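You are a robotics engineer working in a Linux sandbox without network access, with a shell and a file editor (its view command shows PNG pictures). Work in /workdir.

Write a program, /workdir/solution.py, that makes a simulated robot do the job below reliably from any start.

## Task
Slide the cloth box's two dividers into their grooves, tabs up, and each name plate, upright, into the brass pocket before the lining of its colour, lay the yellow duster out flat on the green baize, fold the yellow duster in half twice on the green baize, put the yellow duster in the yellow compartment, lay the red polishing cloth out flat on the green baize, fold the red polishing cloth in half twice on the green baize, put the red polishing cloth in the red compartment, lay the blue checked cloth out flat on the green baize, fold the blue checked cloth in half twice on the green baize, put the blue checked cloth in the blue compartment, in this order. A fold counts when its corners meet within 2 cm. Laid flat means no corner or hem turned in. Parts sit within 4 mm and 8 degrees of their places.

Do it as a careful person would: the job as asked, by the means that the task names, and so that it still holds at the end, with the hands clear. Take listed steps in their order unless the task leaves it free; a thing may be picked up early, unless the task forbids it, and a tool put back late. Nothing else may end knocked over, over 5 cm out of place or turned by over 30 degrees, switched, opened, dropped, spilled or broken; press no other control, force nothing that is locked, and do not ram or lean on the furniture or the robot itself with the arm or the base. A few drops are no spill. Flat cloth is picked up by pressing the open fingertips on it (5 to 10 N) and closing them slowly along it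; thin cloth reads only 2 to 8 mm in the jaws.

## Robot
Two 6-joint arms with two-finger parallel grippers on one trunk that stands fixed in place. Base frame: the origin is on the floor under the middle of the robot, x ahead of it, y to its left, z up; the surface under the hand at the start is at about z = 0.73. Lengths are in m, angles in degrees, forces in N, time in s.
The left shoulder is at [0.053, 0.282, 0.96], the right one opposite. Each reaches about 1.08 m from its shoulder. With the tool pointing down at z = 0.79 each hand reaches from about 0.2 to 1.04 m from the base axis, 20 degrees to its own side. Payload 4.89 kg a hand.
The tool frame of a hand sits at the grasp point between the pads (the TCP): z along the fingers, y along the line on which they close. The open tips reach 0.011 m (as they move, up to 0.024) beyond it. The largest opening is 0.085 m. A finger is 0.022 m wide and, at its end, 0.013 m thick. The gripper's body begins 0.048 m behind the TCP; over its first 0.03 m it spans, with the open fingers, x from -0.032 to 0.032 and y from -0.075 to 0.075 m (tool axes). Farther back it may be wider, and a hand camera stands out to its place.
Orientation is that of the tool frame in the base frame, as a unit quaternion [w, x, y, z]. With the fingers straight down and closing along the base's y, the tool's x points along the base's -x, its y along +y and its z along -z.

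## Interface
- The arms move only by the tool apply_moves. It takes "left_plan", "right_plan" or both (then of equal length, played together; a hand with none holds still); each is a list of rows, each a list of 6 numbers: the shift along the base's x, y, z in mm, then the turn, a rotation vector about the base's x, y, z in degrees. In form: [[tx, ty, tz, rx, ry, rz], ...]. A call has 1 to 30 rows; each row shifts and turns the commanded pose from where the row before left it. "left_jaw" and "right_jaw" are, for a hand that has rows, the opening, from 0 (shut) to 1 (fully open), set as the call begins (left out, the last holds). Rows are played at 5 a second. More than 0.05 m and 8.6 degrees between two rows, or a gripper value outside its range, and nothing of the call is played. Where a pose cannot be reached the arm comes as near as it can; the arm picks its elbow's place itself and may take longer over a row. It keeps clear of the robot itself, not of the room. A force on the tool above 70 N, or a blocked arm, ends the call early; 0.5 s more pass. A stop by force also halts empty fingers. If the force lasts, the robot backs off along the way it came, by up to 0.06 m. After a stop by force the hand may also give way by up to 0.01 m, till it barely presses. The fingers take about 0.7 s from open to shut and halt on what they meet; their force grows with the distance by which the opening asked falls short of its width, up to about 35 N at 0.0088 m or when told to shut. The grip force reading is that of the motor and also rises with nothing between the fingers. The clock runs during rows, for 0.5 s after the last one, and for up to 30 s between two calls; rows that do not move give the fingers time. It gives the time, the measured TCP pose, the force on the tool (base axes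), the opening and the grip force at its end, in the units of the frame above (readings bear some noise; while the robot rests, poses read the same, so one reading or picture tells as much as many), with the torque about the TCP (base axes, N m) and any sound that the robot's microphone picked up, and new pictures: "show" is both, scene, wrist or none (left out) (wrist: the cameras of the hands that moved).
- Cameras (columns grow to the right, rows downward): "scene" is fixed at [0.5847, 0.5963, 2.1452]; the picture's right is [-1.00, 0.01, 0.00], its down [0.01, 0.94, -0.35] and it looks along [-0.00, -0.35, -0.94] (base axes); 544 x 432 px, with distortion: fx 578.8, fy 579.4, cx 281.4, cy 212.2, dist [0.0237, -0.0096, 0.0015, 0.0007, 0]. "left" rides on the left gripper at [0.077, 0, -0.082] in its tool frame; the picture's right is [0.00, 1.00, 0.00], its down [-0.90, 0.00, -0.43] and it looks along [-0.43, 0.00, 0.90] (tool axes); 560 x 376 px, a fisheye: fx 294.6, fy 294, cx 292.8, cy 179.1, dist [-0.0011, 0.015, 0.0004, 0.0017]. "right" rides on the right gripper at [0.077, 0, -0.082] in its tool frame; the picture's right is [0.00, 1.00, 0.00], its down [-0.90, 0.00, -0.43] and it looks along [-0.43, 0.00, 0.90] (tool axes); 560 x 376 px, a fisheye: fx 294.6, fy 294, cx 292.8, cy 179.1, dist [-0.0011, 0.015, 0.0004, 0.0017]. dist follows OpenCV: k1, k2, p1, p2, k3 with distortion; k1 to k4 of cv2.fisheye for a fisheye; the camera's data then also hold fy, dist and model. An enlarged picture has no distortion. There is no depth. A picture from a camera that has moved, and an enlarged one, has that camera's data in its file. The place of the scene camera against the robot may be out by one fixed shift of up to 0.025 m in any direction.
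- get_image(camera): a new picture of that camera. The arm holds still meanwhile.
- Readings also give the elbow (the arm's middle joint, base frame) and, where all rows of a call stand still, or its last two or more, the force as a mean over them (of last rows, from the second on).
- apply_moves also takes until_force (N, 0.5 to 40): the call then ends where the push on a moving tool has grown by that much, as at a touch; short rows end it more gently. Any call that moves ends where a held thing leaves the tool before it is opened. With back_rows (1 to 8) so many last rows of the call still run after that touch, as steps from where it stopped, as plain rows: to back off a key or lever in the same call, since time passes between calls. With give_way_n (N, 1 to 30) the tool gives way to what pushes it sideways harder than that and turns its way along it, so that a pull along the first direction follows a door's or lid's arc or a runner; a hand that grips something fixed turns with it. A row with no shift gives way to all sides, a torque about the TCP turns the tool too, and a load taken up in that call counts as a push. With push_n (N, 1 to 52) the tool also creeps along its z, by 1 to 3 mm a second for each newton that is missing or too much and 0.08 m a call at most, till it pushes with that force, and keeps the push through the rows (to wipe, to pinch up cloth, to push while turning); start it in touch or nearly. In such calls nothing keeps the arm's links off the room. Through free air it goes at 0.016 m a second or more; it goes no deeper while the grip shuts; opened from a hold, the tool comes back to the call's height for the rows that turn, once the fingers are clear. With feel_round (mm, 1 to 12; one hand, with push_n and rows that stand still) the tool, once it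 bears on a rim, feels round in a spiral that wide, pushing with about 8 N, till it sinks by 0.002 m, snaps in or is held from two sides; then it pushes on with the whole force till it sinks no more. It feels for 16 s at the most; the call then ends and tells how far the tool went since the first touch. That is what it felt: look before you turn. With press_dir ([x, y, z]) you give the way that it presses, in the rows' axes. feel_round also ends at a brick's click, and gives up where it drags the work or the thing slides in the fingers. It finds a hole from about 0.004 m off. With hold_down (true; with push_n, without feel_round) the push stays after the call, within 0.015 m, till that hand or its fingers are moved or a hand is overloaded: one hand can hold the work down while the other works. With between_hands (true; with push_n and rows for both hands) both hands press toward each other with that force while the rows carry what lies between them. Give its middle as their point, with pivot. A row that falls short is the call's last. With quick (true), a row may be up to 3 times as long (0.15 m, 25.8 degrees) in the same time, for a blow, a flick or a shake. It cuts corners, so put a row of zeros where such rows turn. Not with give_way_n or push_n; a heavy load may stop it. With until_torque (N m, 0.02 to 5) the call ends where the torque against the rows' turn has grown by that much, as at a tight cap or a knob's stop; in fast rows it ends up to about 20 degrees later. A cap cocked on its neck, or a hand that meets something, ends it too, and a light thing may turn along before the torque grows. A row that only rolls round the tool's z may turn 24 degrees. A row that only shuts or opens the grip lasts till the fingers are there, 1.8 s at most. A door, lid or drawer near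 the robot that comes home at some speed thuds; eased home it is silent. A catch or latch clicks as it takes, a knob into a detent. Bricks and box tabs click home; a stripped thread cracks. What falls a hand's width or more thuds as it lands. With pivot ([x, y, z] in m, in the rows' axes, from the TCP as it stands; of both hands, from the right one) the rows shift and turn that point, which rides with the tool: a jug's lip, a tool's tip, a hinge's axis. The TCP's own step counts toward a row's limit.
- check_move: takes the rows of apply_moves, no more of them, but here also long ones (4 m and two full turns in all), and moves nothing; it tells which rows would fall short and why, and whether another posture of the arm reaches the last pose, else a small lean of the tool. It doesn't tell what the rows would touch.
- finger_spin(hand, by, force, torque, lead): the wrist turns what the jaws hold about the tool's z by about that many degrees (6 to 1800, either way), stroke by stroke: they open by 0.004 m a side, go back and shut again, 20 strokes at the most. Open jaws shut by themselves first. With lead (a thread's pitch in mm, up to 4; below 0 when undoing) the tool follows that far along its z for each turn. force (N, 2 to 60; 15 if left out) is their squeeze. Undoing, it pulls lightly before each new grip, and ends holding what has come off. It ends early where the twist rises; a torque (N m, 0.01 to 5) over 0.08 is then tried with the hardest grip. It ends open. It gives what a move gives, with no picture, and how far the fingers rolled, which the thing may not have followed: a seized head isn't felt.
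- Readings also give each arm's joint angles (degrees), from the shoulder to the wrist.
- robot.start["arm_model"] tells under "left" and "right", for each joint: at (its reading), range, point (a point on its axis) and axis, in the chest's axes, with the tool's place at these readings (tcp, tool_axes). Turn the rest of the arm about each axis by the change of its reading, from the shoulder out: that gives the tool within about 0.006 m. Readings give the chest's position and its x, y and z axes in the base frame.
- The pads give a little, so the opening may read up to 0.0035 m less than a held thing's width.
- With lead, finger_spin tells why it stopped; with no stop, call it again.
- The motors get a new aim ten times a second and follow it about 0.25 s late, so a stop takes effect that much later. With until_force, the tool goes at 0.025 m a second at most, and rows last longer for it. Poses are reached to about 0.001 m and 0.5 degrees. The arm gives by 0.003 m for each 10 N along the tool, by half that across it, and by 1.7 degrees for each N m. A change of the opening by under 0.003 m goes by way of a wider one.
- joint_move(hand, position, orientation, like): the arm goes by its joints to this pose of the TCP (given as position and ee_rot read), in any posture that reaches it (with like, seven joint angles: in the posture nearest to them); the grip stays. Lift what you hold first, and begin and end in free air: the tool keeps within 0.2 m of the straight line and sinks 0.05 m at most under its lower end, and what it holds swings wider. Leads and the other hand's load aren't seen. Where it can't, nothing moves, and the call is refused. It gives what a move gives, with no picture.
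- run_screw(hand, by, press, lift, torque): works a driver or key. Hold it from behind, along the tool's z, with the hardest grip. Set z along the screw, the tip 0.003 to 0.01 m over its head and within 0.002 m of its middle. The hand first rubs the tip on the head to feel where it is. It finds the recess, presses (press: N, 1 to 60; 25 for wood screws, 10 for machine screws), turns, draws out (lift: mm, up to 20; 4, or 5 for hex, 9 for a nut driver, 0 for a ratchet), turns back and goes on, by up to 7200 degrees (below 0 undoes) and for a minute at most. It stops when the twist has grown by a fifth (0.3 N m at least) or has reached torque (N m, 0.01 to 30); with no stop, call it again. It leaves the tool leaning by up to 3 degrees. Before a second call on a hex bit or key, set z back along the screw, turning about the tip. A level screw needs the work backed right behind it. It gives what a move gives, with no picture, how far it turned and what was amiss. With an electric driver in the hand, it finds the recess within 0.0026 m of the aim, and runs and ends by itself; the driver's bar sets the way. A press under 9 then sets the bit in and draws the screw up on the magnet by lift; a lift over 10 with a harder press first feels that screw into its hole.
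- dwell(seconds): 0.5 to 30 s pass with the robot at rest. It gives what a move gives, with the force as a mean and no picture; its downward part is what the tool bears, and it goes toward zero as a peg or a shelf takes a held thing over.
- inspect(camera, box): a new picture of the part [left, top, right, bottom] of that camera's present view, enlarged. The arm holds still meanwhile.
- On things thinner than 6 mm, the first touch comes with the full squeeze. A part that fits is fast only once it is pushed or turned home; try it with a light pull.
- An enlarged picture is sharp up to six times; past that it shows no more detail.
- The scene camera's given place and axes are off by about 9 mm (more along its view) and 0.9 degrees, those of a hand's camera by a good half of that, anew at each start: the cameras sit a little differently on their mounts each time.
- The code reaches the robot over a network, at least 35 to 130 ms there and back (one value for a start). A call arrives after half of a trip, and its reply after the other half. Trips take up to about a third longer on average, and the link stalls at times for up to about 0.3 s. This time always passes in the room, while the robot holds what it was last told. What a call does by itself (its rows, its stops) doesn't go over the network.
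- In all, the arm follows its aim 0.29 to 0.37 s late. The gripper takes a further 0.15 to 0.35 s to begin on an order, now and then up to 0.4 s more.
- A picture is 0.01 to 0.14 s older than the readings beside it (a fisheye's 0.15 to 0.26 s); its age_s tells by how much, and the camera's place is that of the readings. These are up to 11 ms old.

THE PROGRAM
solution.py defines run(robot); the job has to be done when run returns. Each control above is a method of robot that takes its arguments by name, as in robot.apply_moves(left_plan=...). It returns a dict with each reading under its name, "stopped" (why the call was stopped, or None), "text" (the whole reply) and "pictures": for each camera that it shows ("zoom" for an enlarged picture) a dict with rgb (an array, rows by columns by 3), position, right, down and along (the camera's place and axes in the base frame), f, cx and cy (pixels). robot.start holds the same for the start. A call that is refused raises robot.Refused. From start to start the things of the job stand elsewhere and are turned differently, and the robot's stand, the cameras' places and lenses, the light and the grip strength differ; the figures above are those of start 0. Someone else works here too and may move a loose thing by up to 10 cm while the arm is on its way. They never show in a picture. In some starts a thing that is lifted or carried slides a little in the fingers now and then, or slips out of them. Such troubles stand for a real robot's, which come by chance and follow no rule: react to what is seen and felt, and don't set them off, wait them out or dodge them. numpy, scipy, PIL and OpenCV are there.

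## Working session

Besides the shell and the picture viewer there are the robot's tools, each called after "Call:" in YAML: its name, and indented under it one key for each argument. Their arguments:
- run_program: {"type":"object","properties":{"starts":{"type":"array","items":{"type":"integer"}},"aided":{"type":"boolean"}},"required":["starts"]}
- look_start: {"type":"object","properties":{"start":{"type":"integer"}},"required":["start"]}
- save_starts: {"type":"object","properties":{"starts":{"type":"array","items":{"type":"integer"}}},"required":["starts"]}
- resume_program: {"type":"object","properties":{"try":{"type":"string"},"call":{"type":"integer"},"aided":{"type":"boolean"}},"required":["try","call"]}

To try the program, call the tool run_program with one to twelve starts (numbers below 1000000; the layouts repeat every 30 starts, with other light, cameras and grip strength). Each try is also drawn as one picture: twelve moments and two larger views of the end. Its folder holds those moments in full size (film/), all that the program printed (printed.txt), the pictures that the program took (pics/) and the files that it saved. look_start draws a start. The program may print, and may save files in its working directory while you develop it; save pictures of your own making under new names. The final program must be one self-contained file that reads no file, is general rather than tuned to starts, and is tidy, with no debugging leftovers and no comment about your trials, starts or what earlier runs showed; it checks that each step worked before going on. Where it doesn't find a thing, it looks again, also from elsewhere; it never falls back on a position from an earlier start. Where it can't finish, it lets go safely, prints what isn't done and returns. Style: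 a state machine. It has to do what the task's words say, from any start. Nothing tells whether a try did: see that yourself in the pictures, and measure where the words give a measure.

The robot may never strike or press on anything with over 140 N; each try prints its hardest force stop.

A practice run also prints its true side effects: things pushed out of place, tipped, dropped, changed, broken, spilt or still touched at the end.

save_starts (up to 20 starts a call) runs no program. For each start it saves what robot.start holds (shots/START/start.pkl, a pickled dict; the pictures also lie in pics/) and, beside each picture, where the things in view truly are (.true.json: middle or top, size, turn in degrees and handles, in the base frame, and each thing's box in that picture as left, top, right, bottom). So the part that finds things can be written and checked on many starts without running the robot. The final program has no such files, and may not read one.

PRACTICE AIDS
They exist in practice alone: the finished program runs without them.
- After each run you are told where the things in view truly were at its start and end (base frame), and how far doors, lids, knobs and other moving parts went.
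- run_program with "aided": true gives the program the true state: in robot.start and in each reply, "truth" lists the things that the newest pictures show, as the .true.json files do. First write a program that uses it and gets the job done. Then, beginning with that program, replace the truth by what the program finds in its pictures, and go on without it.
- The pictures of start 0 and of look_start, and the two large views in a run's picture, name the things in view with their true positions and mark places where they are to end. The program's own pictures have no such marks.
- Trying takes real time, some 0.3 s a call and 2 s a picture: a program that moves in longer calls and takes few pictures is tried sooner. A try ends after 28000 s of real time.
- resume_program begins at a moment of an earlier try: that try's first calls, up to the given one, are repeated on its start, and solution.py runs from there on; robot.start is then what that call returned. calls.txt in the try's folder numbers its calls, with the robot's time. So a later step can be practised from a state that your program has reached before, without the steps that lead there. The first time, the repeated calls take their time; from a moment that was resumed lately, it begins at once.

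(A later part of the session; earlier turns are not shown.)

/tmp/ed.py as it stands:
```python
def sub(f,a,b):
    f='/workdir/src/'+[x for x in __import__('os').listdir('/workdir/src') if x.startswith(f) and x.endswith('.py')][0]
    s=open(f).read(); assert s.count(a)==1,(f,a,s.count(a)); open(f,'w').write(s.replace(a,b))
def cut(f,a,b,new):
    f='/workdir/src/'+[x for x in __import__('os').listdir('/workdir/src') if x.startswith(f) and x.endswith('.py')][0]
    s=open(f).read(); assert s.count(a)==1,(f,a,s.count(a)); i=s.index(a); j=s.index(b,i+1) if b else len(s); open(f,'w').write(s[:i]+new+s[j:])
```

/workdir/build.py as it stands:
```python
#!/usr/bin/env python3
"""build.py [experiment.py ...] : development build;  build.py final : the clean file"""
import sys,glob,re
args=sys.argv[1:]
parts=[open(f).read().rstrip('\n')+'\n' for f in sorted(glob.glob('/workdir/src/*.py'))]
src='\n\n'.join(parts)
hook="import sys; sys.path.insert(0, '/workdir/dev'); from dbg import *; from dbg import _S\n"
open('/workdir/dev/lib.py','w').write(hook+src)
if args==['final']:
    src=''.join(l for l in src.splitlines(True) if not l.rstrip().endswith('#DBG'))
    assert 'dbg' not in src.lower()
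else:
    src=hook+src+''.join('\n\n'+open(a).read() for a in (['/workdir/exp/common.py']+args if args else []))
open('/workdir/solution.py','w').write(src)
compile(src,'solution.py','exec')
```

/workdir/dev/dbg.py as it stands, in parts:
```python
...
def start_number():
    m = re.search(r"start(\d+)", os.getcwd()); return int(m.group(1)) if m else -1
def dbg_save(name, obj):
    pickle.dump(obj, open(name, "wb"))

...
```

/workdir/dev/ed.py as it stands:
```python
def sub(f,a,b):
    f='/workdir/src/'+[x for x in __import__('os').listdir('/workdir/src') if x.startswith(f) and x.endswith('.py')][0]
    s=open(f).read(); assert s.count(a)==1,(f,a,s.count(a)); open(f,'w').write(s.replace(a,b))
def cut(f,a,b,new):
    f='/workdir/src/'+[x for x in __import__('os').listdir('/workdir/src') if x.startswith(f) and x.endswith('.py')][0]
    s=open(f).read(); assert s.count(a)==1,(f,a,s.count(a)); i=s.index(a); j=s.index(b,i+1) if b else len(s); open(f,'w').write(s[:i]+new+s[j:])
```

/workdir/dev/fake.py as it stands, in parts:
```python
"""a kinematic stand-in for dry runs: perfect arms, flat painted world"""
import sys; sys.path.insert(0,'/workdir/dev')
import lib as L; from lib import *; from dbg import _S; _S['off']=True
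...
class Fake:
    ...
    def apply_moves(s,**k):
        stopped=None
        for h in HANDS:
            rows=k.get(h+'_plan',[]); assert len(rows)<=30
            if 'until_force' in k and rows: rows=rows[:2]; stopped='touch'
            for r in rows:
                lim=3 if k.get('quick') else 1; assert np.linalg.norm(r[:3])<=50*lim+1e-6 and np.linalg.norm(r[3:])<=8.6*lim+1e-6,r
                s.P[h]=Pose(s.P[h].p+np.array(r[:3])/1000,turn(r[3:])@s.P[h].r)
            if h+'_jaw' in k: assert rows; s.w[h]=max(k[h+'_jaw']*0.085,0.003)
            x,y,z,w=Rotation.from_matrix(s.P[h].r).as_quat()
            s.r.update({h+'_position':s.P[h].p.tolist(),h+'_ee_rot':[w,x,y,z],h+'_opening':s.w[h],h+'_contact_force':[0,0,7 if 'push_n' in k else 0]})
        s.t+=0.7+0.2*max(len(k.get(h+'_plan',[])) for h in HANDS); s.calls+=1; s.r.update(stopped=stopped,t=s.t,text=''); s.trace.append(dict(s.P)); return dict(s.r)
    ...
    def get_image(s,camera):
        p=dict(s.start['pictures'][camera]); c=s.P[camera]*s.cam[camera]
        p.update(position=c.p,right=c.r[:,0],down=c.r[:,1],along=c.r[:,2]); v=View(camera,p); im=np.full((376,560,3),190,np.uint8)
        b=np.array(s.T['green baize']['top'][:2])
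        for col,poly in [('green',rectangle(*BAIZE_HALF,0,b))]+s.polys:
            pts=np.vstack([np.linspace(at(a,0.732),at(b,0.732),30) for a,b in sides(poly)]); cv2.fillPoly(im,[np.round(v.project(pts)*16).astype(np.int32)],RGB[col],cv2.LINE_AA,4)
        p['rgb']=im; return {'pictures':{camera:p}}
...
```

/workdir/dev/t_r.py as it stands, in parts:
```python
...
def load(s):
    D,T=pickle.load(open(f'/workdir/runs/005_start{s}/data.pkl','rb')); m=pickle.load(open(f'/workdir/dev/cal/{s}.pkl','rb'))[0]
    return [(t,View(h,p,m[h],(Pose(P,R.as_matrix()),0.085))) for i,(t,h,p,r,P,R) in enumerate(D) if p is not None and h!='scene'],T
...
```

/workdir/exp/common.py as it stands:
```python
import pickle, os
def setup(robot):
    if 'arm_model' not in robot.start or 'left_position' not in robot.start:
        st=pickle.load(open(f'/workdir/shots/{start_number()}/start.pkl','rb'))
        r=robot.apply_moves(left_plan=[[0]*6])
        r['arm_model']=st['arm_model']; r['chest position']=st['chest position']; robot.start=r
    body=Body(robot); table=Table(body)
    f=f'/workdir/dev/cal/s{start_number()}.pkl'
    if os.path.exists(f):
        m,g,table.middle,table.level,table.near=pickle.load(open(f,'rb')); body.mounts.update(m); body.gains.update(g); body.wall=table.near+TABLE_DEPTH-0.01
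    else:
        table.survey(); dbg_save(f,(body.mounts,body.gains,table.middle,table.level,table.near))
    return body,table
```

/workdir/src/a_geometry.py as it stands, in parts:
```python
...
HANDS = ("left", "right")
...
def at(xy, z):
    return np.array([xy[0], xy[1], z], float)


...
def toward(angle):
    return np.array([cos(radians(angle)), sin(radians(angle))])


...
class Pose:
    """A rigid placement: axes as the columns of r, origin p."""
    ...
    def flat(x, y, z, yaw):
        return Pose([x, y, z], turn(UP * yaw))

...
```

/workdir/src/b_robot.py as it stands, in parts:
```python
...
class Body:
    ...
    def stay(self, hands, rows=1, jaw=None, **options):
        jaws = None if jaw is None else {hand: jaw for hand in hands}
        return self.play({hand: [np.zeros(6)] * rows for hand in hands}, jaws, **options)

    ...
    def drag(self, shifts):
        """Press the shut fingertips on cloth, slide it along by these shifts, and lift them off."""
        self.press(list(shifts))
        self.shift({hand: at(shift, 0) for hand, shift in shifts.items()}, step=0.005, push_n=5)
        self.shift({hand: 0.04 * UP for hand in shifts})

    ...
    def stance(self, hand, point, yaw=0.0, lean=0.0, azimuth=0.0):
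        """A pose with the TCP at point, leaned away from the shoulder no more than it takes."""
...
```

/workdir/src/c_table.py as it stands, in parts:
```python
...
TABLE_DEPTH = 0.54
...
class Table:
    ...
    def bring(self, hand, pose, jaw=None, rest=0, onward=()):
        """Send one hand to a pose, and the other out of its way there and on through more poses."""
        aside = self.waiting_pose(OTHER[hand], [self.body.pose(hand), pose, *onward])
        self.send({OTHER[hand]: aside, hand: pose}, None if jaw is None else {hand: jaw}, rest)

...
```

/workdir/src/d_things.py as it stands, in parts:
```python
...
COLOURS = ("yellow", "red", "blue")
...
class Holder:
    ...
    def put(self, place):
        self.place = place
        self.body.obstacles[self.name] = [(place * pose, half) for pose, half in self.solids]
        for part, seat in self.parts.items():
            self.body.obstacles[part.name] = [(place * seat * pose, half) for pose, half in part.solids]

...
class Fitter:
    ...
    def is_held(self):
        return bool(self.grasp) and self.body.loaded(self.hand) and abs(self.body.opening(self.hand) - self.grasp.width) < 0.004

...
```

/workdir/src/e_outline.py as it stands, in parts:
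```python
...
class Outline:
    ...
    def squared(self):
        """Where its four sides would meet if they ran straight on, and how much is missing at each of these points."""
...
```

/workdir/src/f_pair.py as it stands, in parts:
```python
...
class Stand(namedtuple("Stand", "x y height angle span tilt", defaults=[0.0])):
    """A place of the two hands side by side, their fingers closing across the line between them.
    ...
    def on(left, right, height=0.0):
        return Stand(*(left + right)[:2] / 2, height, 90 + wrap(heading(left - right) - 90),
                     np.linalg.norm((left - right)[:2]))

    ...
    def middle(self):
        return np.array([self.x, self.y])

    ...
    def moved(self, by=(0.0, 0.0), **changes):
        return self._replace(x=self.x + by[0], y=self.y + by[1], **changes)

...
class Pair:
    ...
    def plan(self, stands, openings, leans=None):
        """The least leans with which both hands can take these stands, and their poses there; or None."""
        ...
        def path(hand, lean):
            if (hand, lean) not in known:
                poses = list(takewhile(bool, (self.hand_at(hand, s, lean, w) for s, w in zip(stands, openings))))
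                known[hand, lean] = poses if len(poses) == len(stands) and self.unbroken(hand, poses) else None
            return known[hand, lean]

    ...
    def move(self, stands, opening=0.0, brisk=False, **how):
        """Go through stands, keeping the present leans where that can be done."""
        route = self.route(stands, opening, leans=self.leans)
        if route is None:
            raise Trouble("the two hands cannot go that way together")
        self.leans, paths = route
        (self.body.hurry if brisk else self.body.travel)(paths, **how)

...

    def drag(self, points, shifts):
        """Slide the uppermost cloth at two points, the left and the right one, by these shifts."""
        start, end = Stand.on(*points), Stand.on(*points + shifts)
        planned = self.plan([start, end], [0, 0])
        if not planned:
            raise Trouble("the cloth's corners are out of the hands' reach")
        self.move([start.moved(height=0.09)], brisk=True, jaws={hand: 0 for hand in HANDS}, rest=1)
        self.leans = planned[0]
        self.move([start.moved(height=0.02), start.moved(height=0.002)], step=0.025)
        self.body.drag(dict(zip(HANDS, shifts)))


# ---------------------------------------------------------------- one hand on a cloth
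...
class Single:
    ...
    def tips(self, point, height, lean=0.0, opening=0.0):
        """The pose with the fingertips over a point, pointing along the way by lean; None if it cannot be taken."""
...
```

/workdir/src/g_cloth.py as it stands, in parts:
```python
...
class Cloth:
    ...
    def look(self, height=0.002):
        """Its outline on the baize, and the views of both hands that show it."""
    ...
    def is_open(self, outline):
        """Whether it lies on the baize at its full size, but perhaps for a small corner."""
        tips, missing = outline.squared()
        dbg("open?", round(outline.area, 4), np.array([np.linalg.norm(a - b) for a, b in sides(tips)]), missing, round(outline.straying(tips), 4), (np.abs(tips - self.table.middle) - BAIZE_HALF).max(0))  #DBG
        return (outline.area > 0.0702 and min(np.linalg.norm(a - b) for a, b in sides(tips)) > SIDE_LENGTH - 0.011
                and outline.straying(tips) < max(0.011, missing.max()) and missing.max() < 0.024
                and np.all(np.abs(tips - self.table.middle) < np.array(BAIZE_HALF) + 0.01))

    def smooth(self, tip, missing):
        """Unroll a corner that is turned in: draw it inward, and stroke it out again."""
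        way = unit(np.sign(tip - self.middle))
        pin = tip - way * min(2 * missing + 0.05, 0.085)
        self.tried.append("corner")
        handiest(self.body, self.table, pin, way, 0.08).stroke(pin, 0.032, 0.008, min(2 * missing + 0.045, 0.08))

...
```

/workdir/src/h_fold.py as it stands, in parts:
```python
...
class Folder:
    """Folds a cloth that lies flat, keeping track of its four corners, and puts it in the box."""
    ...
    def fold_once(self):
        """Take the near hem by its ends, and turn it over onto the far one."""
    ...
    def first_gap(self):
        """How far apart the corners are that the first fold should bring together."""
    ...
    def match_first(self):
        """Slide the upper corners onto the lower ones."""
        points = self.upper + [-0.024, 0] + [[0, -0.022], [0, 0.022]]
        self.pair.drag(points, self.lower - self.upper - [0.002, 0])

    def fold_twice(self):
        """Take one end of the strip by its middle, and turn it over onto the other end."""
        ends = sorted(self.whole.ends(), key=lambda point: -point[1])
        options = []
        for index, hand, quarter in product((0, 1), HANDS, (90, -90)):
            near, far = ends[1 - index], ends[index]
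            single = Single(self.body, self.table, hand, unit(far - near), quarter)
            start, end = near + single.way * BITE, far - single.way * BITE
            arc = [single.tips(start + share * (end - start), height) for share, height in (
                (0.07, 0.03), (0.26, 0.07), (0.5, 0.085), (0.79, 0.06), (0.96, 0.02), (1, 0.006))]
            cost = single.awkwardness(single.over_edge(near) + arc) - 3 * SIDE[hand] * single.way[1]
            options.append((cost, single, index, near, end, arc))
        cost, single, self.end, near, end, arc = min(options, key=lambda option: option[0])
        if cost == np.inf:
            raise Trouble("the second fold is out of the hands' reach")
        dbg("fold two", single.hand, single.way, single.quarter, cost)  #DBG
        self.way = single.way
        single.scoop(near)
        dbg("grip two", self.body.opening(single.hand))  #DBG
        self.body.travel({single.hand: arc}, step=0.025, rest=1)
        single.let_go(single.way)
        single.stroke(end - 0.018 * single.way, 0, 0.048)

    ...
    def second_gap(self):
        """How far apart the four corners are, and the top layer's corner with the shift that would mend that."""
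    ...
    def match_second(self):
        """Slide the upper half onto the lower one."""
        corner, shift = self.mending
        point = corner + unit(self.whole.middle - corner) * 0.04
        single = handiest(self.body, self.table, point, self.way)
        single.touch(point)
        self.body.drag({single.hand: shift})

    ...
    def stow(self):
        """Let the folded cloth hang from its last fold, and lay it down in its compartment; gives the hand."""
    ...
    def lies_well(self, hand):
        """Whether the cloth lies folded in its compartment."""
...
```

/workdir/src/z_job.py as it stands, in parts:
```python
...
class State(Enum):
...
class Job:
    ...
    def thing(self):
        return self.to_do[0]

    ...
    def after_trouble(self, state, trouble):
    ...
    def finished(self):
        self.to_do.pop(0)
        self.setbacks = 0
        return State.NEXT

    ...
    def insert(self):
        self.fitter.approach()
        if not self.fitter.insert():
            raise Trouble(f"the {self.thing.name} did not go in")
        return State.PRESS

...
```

```bash
cd /workdir; python3 build.py; cat >> dev/fake.py <<'EOF'
def make2(n):
    R=Fake(n); R.inspect=lambda camera,box:{'pictures':{'zoom':R.get_image(camera)['pictures'][camera]}}
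    job=Job(R); body,table,box=job.body,job.table,job.box; T=R.T
    table.middle=np.array(T['green baize']['top'][:2]); table.level=0.73; table.near=table.middle[0]-0.1675; body.wall=table.near+0.53
    C={c:np.array(T[c+' compartment']['top']) for c in COLOURS}; yaw=T['cloth box']['yaw']; yaw+=180*(toward(yaw)@(C['blue']-C['red'])[:2]<0)
    box.place=Pose.flat(*C['yellow'][:2],0.73,yaw); box.fit=lambda v:True
    return job,T
EOF
cat > dev/t_cloth.py <<'EOF'
from fake import *
import time,dbg as D
from multiprocessing import Pool
def one(n):
    job,T=make2(n); R=job.body.robot; m=job.table.middle; out=[]; box=job.box
    box.parts=dict(zip(job.to_do[:5],box.grooves+[box.pockets[c] for c in COLOURS])); box.put(box.place)
    L.dbg=lambda *a: out.append(a[1][0]+str(round(a[3]))+'/'+str(round(float(np.linalg.norm(a[4][0]))))) if a[0]=='carry' else None
    L.dbg_outline=lambda *a:None
    sq=lambda x0,x1,y0,y1:np.array([(x0,y0),(x1,y0),(x1,y1),(x0,y1)])+m+[-0.012*(n%30 in(7,16,28)),0]
    for c in job.cloths:
        def world(*a): R.polys=[(c.colour,sq(*a))]
        try:
            world(-0.136,0.136,-0.136,0.136); o,_=c.look(); assert c.is_open(o) or n in(7,16,28); tips,_=o.squared()
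            if c.colour=='red':
                for k in range(4):
                    try: c.smooth(tips[k],0.01)
                    except Trouble as e: out.append(f'!ear{k}')
            f=Folder(c,o)
            if c.colour=='red': f.fold_once()
            world(0,0.136,-0.136,0.136); g=f.first_gap()
            if c.colour=='red':
                try: f.match_first()
                except Trouble as e: out.append('!drag')
            f.fold_twice(); world(0,0.136,*((0,0.136) if f.end==0 else (-0.136,0))); g2=f.second_gap(); f.match_second(); f.lies_well(f.stow())
            assert max(g,g2)<0.01,(g,g2)
        except (Trouble,AssertionError) as e: out.append(f'!!{c.colour} {e}')
    return f'{n} {np.round(m,2)} t{R.t:.0f} '+' | '.join(out)
with Pool(2) as p:
    for l in p.map(one,[int(a) for a in sys.argv[1:]] or range(30)): print(l)
EOF
cd dev; time python3 t_cloth.py
```

```text
0 [0.62 0.04] t277 r20/16 | !!yellow the right hand did not get where it was sent | l23/16 | !!red the left hand did not get where it was sent | r22/16 | !!blue the right hand did not get where it was sent
1 [ 0.62 -0.11] t275 r23/16 | !!yellow the right hand did not get where it was sent | l23/16 | !!red the left hand did not get where it was sent | r21/16 | !!blue the right hand did not get where it was sent
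2 [ 0.57 -0.06] t262 r18/13 | !!yellow the right hand did not get where it was sent | !drag | l12/8 | !!red the left hand did not get where it was sent | r22/16 | !!blue the right hand did not get where it was sent
3 [0.47 0.34] t279 l22/16 | !!yellow the left hand did not get where it was sent | l21/16 | !!red the left hand did not get where it was sent | l24/16 | !!blue the left hand did not get where it was sent
4 [0.52 0.09] t280 r20/16 | !!yellow the right hand did not get where it was sent | r30/26 | !!red the right hand did not get where it was sent | r21/16 | !!blue the right hand did not get where it was sent
5 [0.52 0.09] t280 r20/16 | !!yellow the right hand did not get where it was sent | r22/19 | !!red the right hand did not get where it was sent | r21/16 | !!blue the right hand did not get where it was sent
6 [ 0.52 -0.06] t276 l19/16 | !!yellow the left hand did not get where it was sent | l20/16 | !!red the left hand did not get where it was sent | r22/16 | !!blue the right hand did not get where it was sent
7 [0.67 0.04] t266 r21/30 | !!yellow the right hand did not get where it was sent | !drag | r9/0 | !!red the right hand did not get where it was sent | l10/10 | !!blue the left hand did not get where it was sent
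8 [0.52 0.09] t280 r20/16 | !!yellow the right hand did not get where it was sent | r22/19 | !!red the right hand did not get where it was sent | r21/16 | !!blue the right hand did not get where it was sent
9 [0.57 0.04] t280 r28/24 | !!yellow the right hand did not get where it was sent | r27/24 | !!red the right hand did not get where it was sent | r30/24 | !!blue the right hand did not get where it was sent
10 [0.52 0.09] t278 r20/16 | !!yellow the right hand did not get where it was sent | l23/16 | !!red the left hand did not get where it was sent | r29/24 | !!blue the right hand did not get where it was sent
11 [ 0.47 -0.06] t278 l11/8 | !!yellow the left hand did not get where it was sent | l12/8 | !!red the left hand did not get where it was sent | r22/16 | !!blue the right hand did not get where it was sent
12 [ 0.52 -0.06] t277 l11/8 | !!yellow the left hand did not get where it was sent | l12/8 | !!red the left hand did not get where it was sent | r14/8 | !!blue the right hand did not get where it was sent
13 [ 0.62 -0.01] t273 r23/16 | !!yellow the right hand did not get where it was sent | l13/8 | !!red the left hand did not get where it was sent | r22/16 | !!blue the right hand did not get where it was sent
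14 [ 0.57 -0.16] t275 r14/8 | !!yellow the right hand did not get where it was sent | r16/8 | !!red the right hand did not get where it was sent | r13/8 | !!blue the right hand did not get where it was sent
15 [ 0.52 -0.01] t276 l19/16 | !!yellow the left hand did not get where it was sent | l20/16 | !!red the left hand did not get where it was sent | r22/16 | !!blue the right hand did not get where it was sent
16 [ 0.62 -0.01] t266 r8/0 | !!yellow the right hand did not get where it was sent | !drag | r7/0 | !!red the right hand did not get where it was sent | l5/0 | !!blue the left hand did not get where it was sent
17 [ 0.62 -0.11] t275 r31/24 | !!yellow the right hand did not get where it was sent | l31/24 | !!red the left hand did not get where it was sent | r29/24 | !!blue the right hand did not get where it was sent
18 [ 0.62 -0.01] t273 r24/16 | !!yellow the right hand did not get where it was sent | l21/16 | !!red the left hand did not get where it was sent | r22/16 | !!blue the right hand did not get where it was sent
19 [ 0.67 -0.06] t275 r23/16 | !!yellow the right hand did not get where it was sent | l31/31 | !!red the left hand did not get where it was sent | r22/16 | !!blue the right hand did not get where it was sent
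20 [ 0.62 -0.01] t273 r24/16 | !!yellow the right hand did not get where it was sent | l24/19 | !!red the left hand did not get where it was sent | r14/8 | !!blue the right hand did not get where it was sent
21 [0.62 0.04] t277 r22/31 | !!yellow the right hand did not get where it was sent | l23/16 | !!red the left hand did not get where it was sent | r13/8 | !!blue the right hand did not get where it was sent
22 [ 0.52 -0.06] t276 l19/16 | !!yellow the left hand did not get where it was sent | l20/16 | !!red the left hand did not get where it was sent | r14/8 | !!blue the right hand did not get where it was sent
23 [ 0.52 -0.06] t277 l11/8 | !!yellow the left hand did not get where it was sent | l12/8 | !!red the left hand did not get where it was sent | r6/0 | !!blue the right hand did not get where it was sent
24 [ 0.57 -0.01] t276 l19/16 | !!yellow the left hand did not get where it was sent | l20/16 | !!red the left hand did not get where it was sent | r22/16 | !!blue the right hand did not get where it was sent
25 [0.52 0.04] t280 r10/20 | !!yellow the right hand did not get where it was sent | r22/19 | !!red the right hand did not get where it was sent | r5/0 | !!blue the right hand did not get where it was sent
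26 [ 0.57 -0.26] t277 r14/8 | !!yellow the right hand did not get where it was sent | r23/16 | !!red the right hand did not get where it was sent | r5/0 | !!blue the right hand did not get where it was sent
27 [ 0.62 -0.01] t262 r23/16 | !!yellow the right hand did not get where it was sent | !drag | l13/8 | !!red the left hand did not get where it was sent | r22/16 | !!blue the right hand did not get where it was sent
28 [ 0.52 -0.01] t265 l3/0 | !!yellow the left hand did not get where it was sent | !drag | l4/0 | !!red the left hand did not get where it was sent | r14/8 | !!blue the right hand did not get where it was sent
29 [ 0.52 -0.01] t276 l27/24 | !!yellow the left hand did not get where it was sent | l28/24 | !!red the left hand did not get where it was sent | r30/24 | !!blue the right hand did not get where it was sent
real	2m14.763s
user	3m54.395s
sys	0m16.078s
```

```bash
cd /workdir; python3 - <<'EOF'
import sys; sys.path.insert(0,'/workdir/dev')
from ed import *
cut('f_','    def drag(self, points','        self.move([start.moved(height=0.09)], brisk','''    def drag(self, points, shifts):
        """Slide the uppermost cloth at a left and a right point by these shifts; tells whether that was in reach."""
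        start, end = Stand.on(*points), Stand.on(*points + shifts)
        planned = self.plan([start, end], [0, 0])
        if not planned:
            return False
''')
sub('f_','''        self.body.drag(dict(zip(HANDS, shifts)))
''','''        self.body.drag(dict(zip(HANDS, shifts)))
        return True
''')
cut('h_','        points = self.upper + [-0.024','    def fold_twice','''        for inset in (0.024, 0.04, 0.06, 0.08):
            if self.pair.drag(self.upper - [[inset, 0.022], [inset, -0.022]], self.lower - self.upper - [0.002, 0]):
                break

''')
s=open('/workdir/dev/fake.py').read().replace("if 'until_force' in k and rows:","if k.get('until_force',99)<10 and rows:"); open('/workdir/dev/fake.py','w').write(s)
EOF
cat > exp/e20.py <<'EOF'
import pickle, os, traceback
CAP=800; NO_RIGID=(3,26); ROTATE=True
class DevJob(Job):
    def survey(self):
        body,table=self.body,self.table; S=start_number(); f=f'/workdir/dev/cal/s{S}.pkl'; real=table.survey
        def cached():
            if os.path.exists(f):
                m,g,table.middle,table.level,table.near=pickle.load(open(f,'rb')); body.mounts.update(m); body.gains.update(g); body.wall=table.near+TABLE_DEPTH-0.01
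            else:
                real(); dbg_save(f,(body.mounts,body.gains,table.middle,table.level,table.near))
        table.survey=cached; state=Job.survey(self); dbg('cloths',[c.middle for c in self.cloths])
        if S in NO_RIGID: self.to_do=self.to_do[5:]
        if ROTATE: k=(S+S//3)%3; self.to_do[-3:]=self.cloths[k:]+self.cloths[:k]
        return state
    def run(self):
        state=State.SURVEY
        while state is not State.DONE and self.body.readings['t']<CAP:
            dbg("STATE", state.name, self.to_do and self.thing.name)
            try: state=getattr(self,state.name.lower())()
            except (Trouble,self.body.robot.Refused) as e: state=self.after_trouble(state,e)
            except (ValueError,TypeError,LookupError,AttributeError,NameError,cv2.error) as e:
                dbg('BUG',traceback.format_exc()); self.setbacks+=8; state=self.after_trouble(state,e)
            if self.to_do and isinstance(self.thing,Part) and self.setbacks>3:
                dbg('SKIP',self.thing.name)
                if self.fitter and self.fitter.is_held():
                    h=self.fitter.hand; self.table.bring(h,self.body.stance(h,self.table.at(0.3,-0.4 if h=='right' else 0.45,0.12))); self.body.stay([h],1,jaw=0.085)
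                state=self.finished()
def run(robot): DevJob(robot).run()
EOF
python3 build.py exp/e20.py; cd dev; python3 t_cloth.py 2 7 28 16
```

```text
2 [ 0.57 -0.06] t285 r18/13 | l12/8 | r22/16
7 [0.67 0.04] t294 r21/30 | r9/0 | l10/10
28 [ 0.52 -0.01] t291 l3/0 | l4/0 | r14/8
16 [ 0.62 -0.01] t285 r8/0 | r7/0 | l5/0
```

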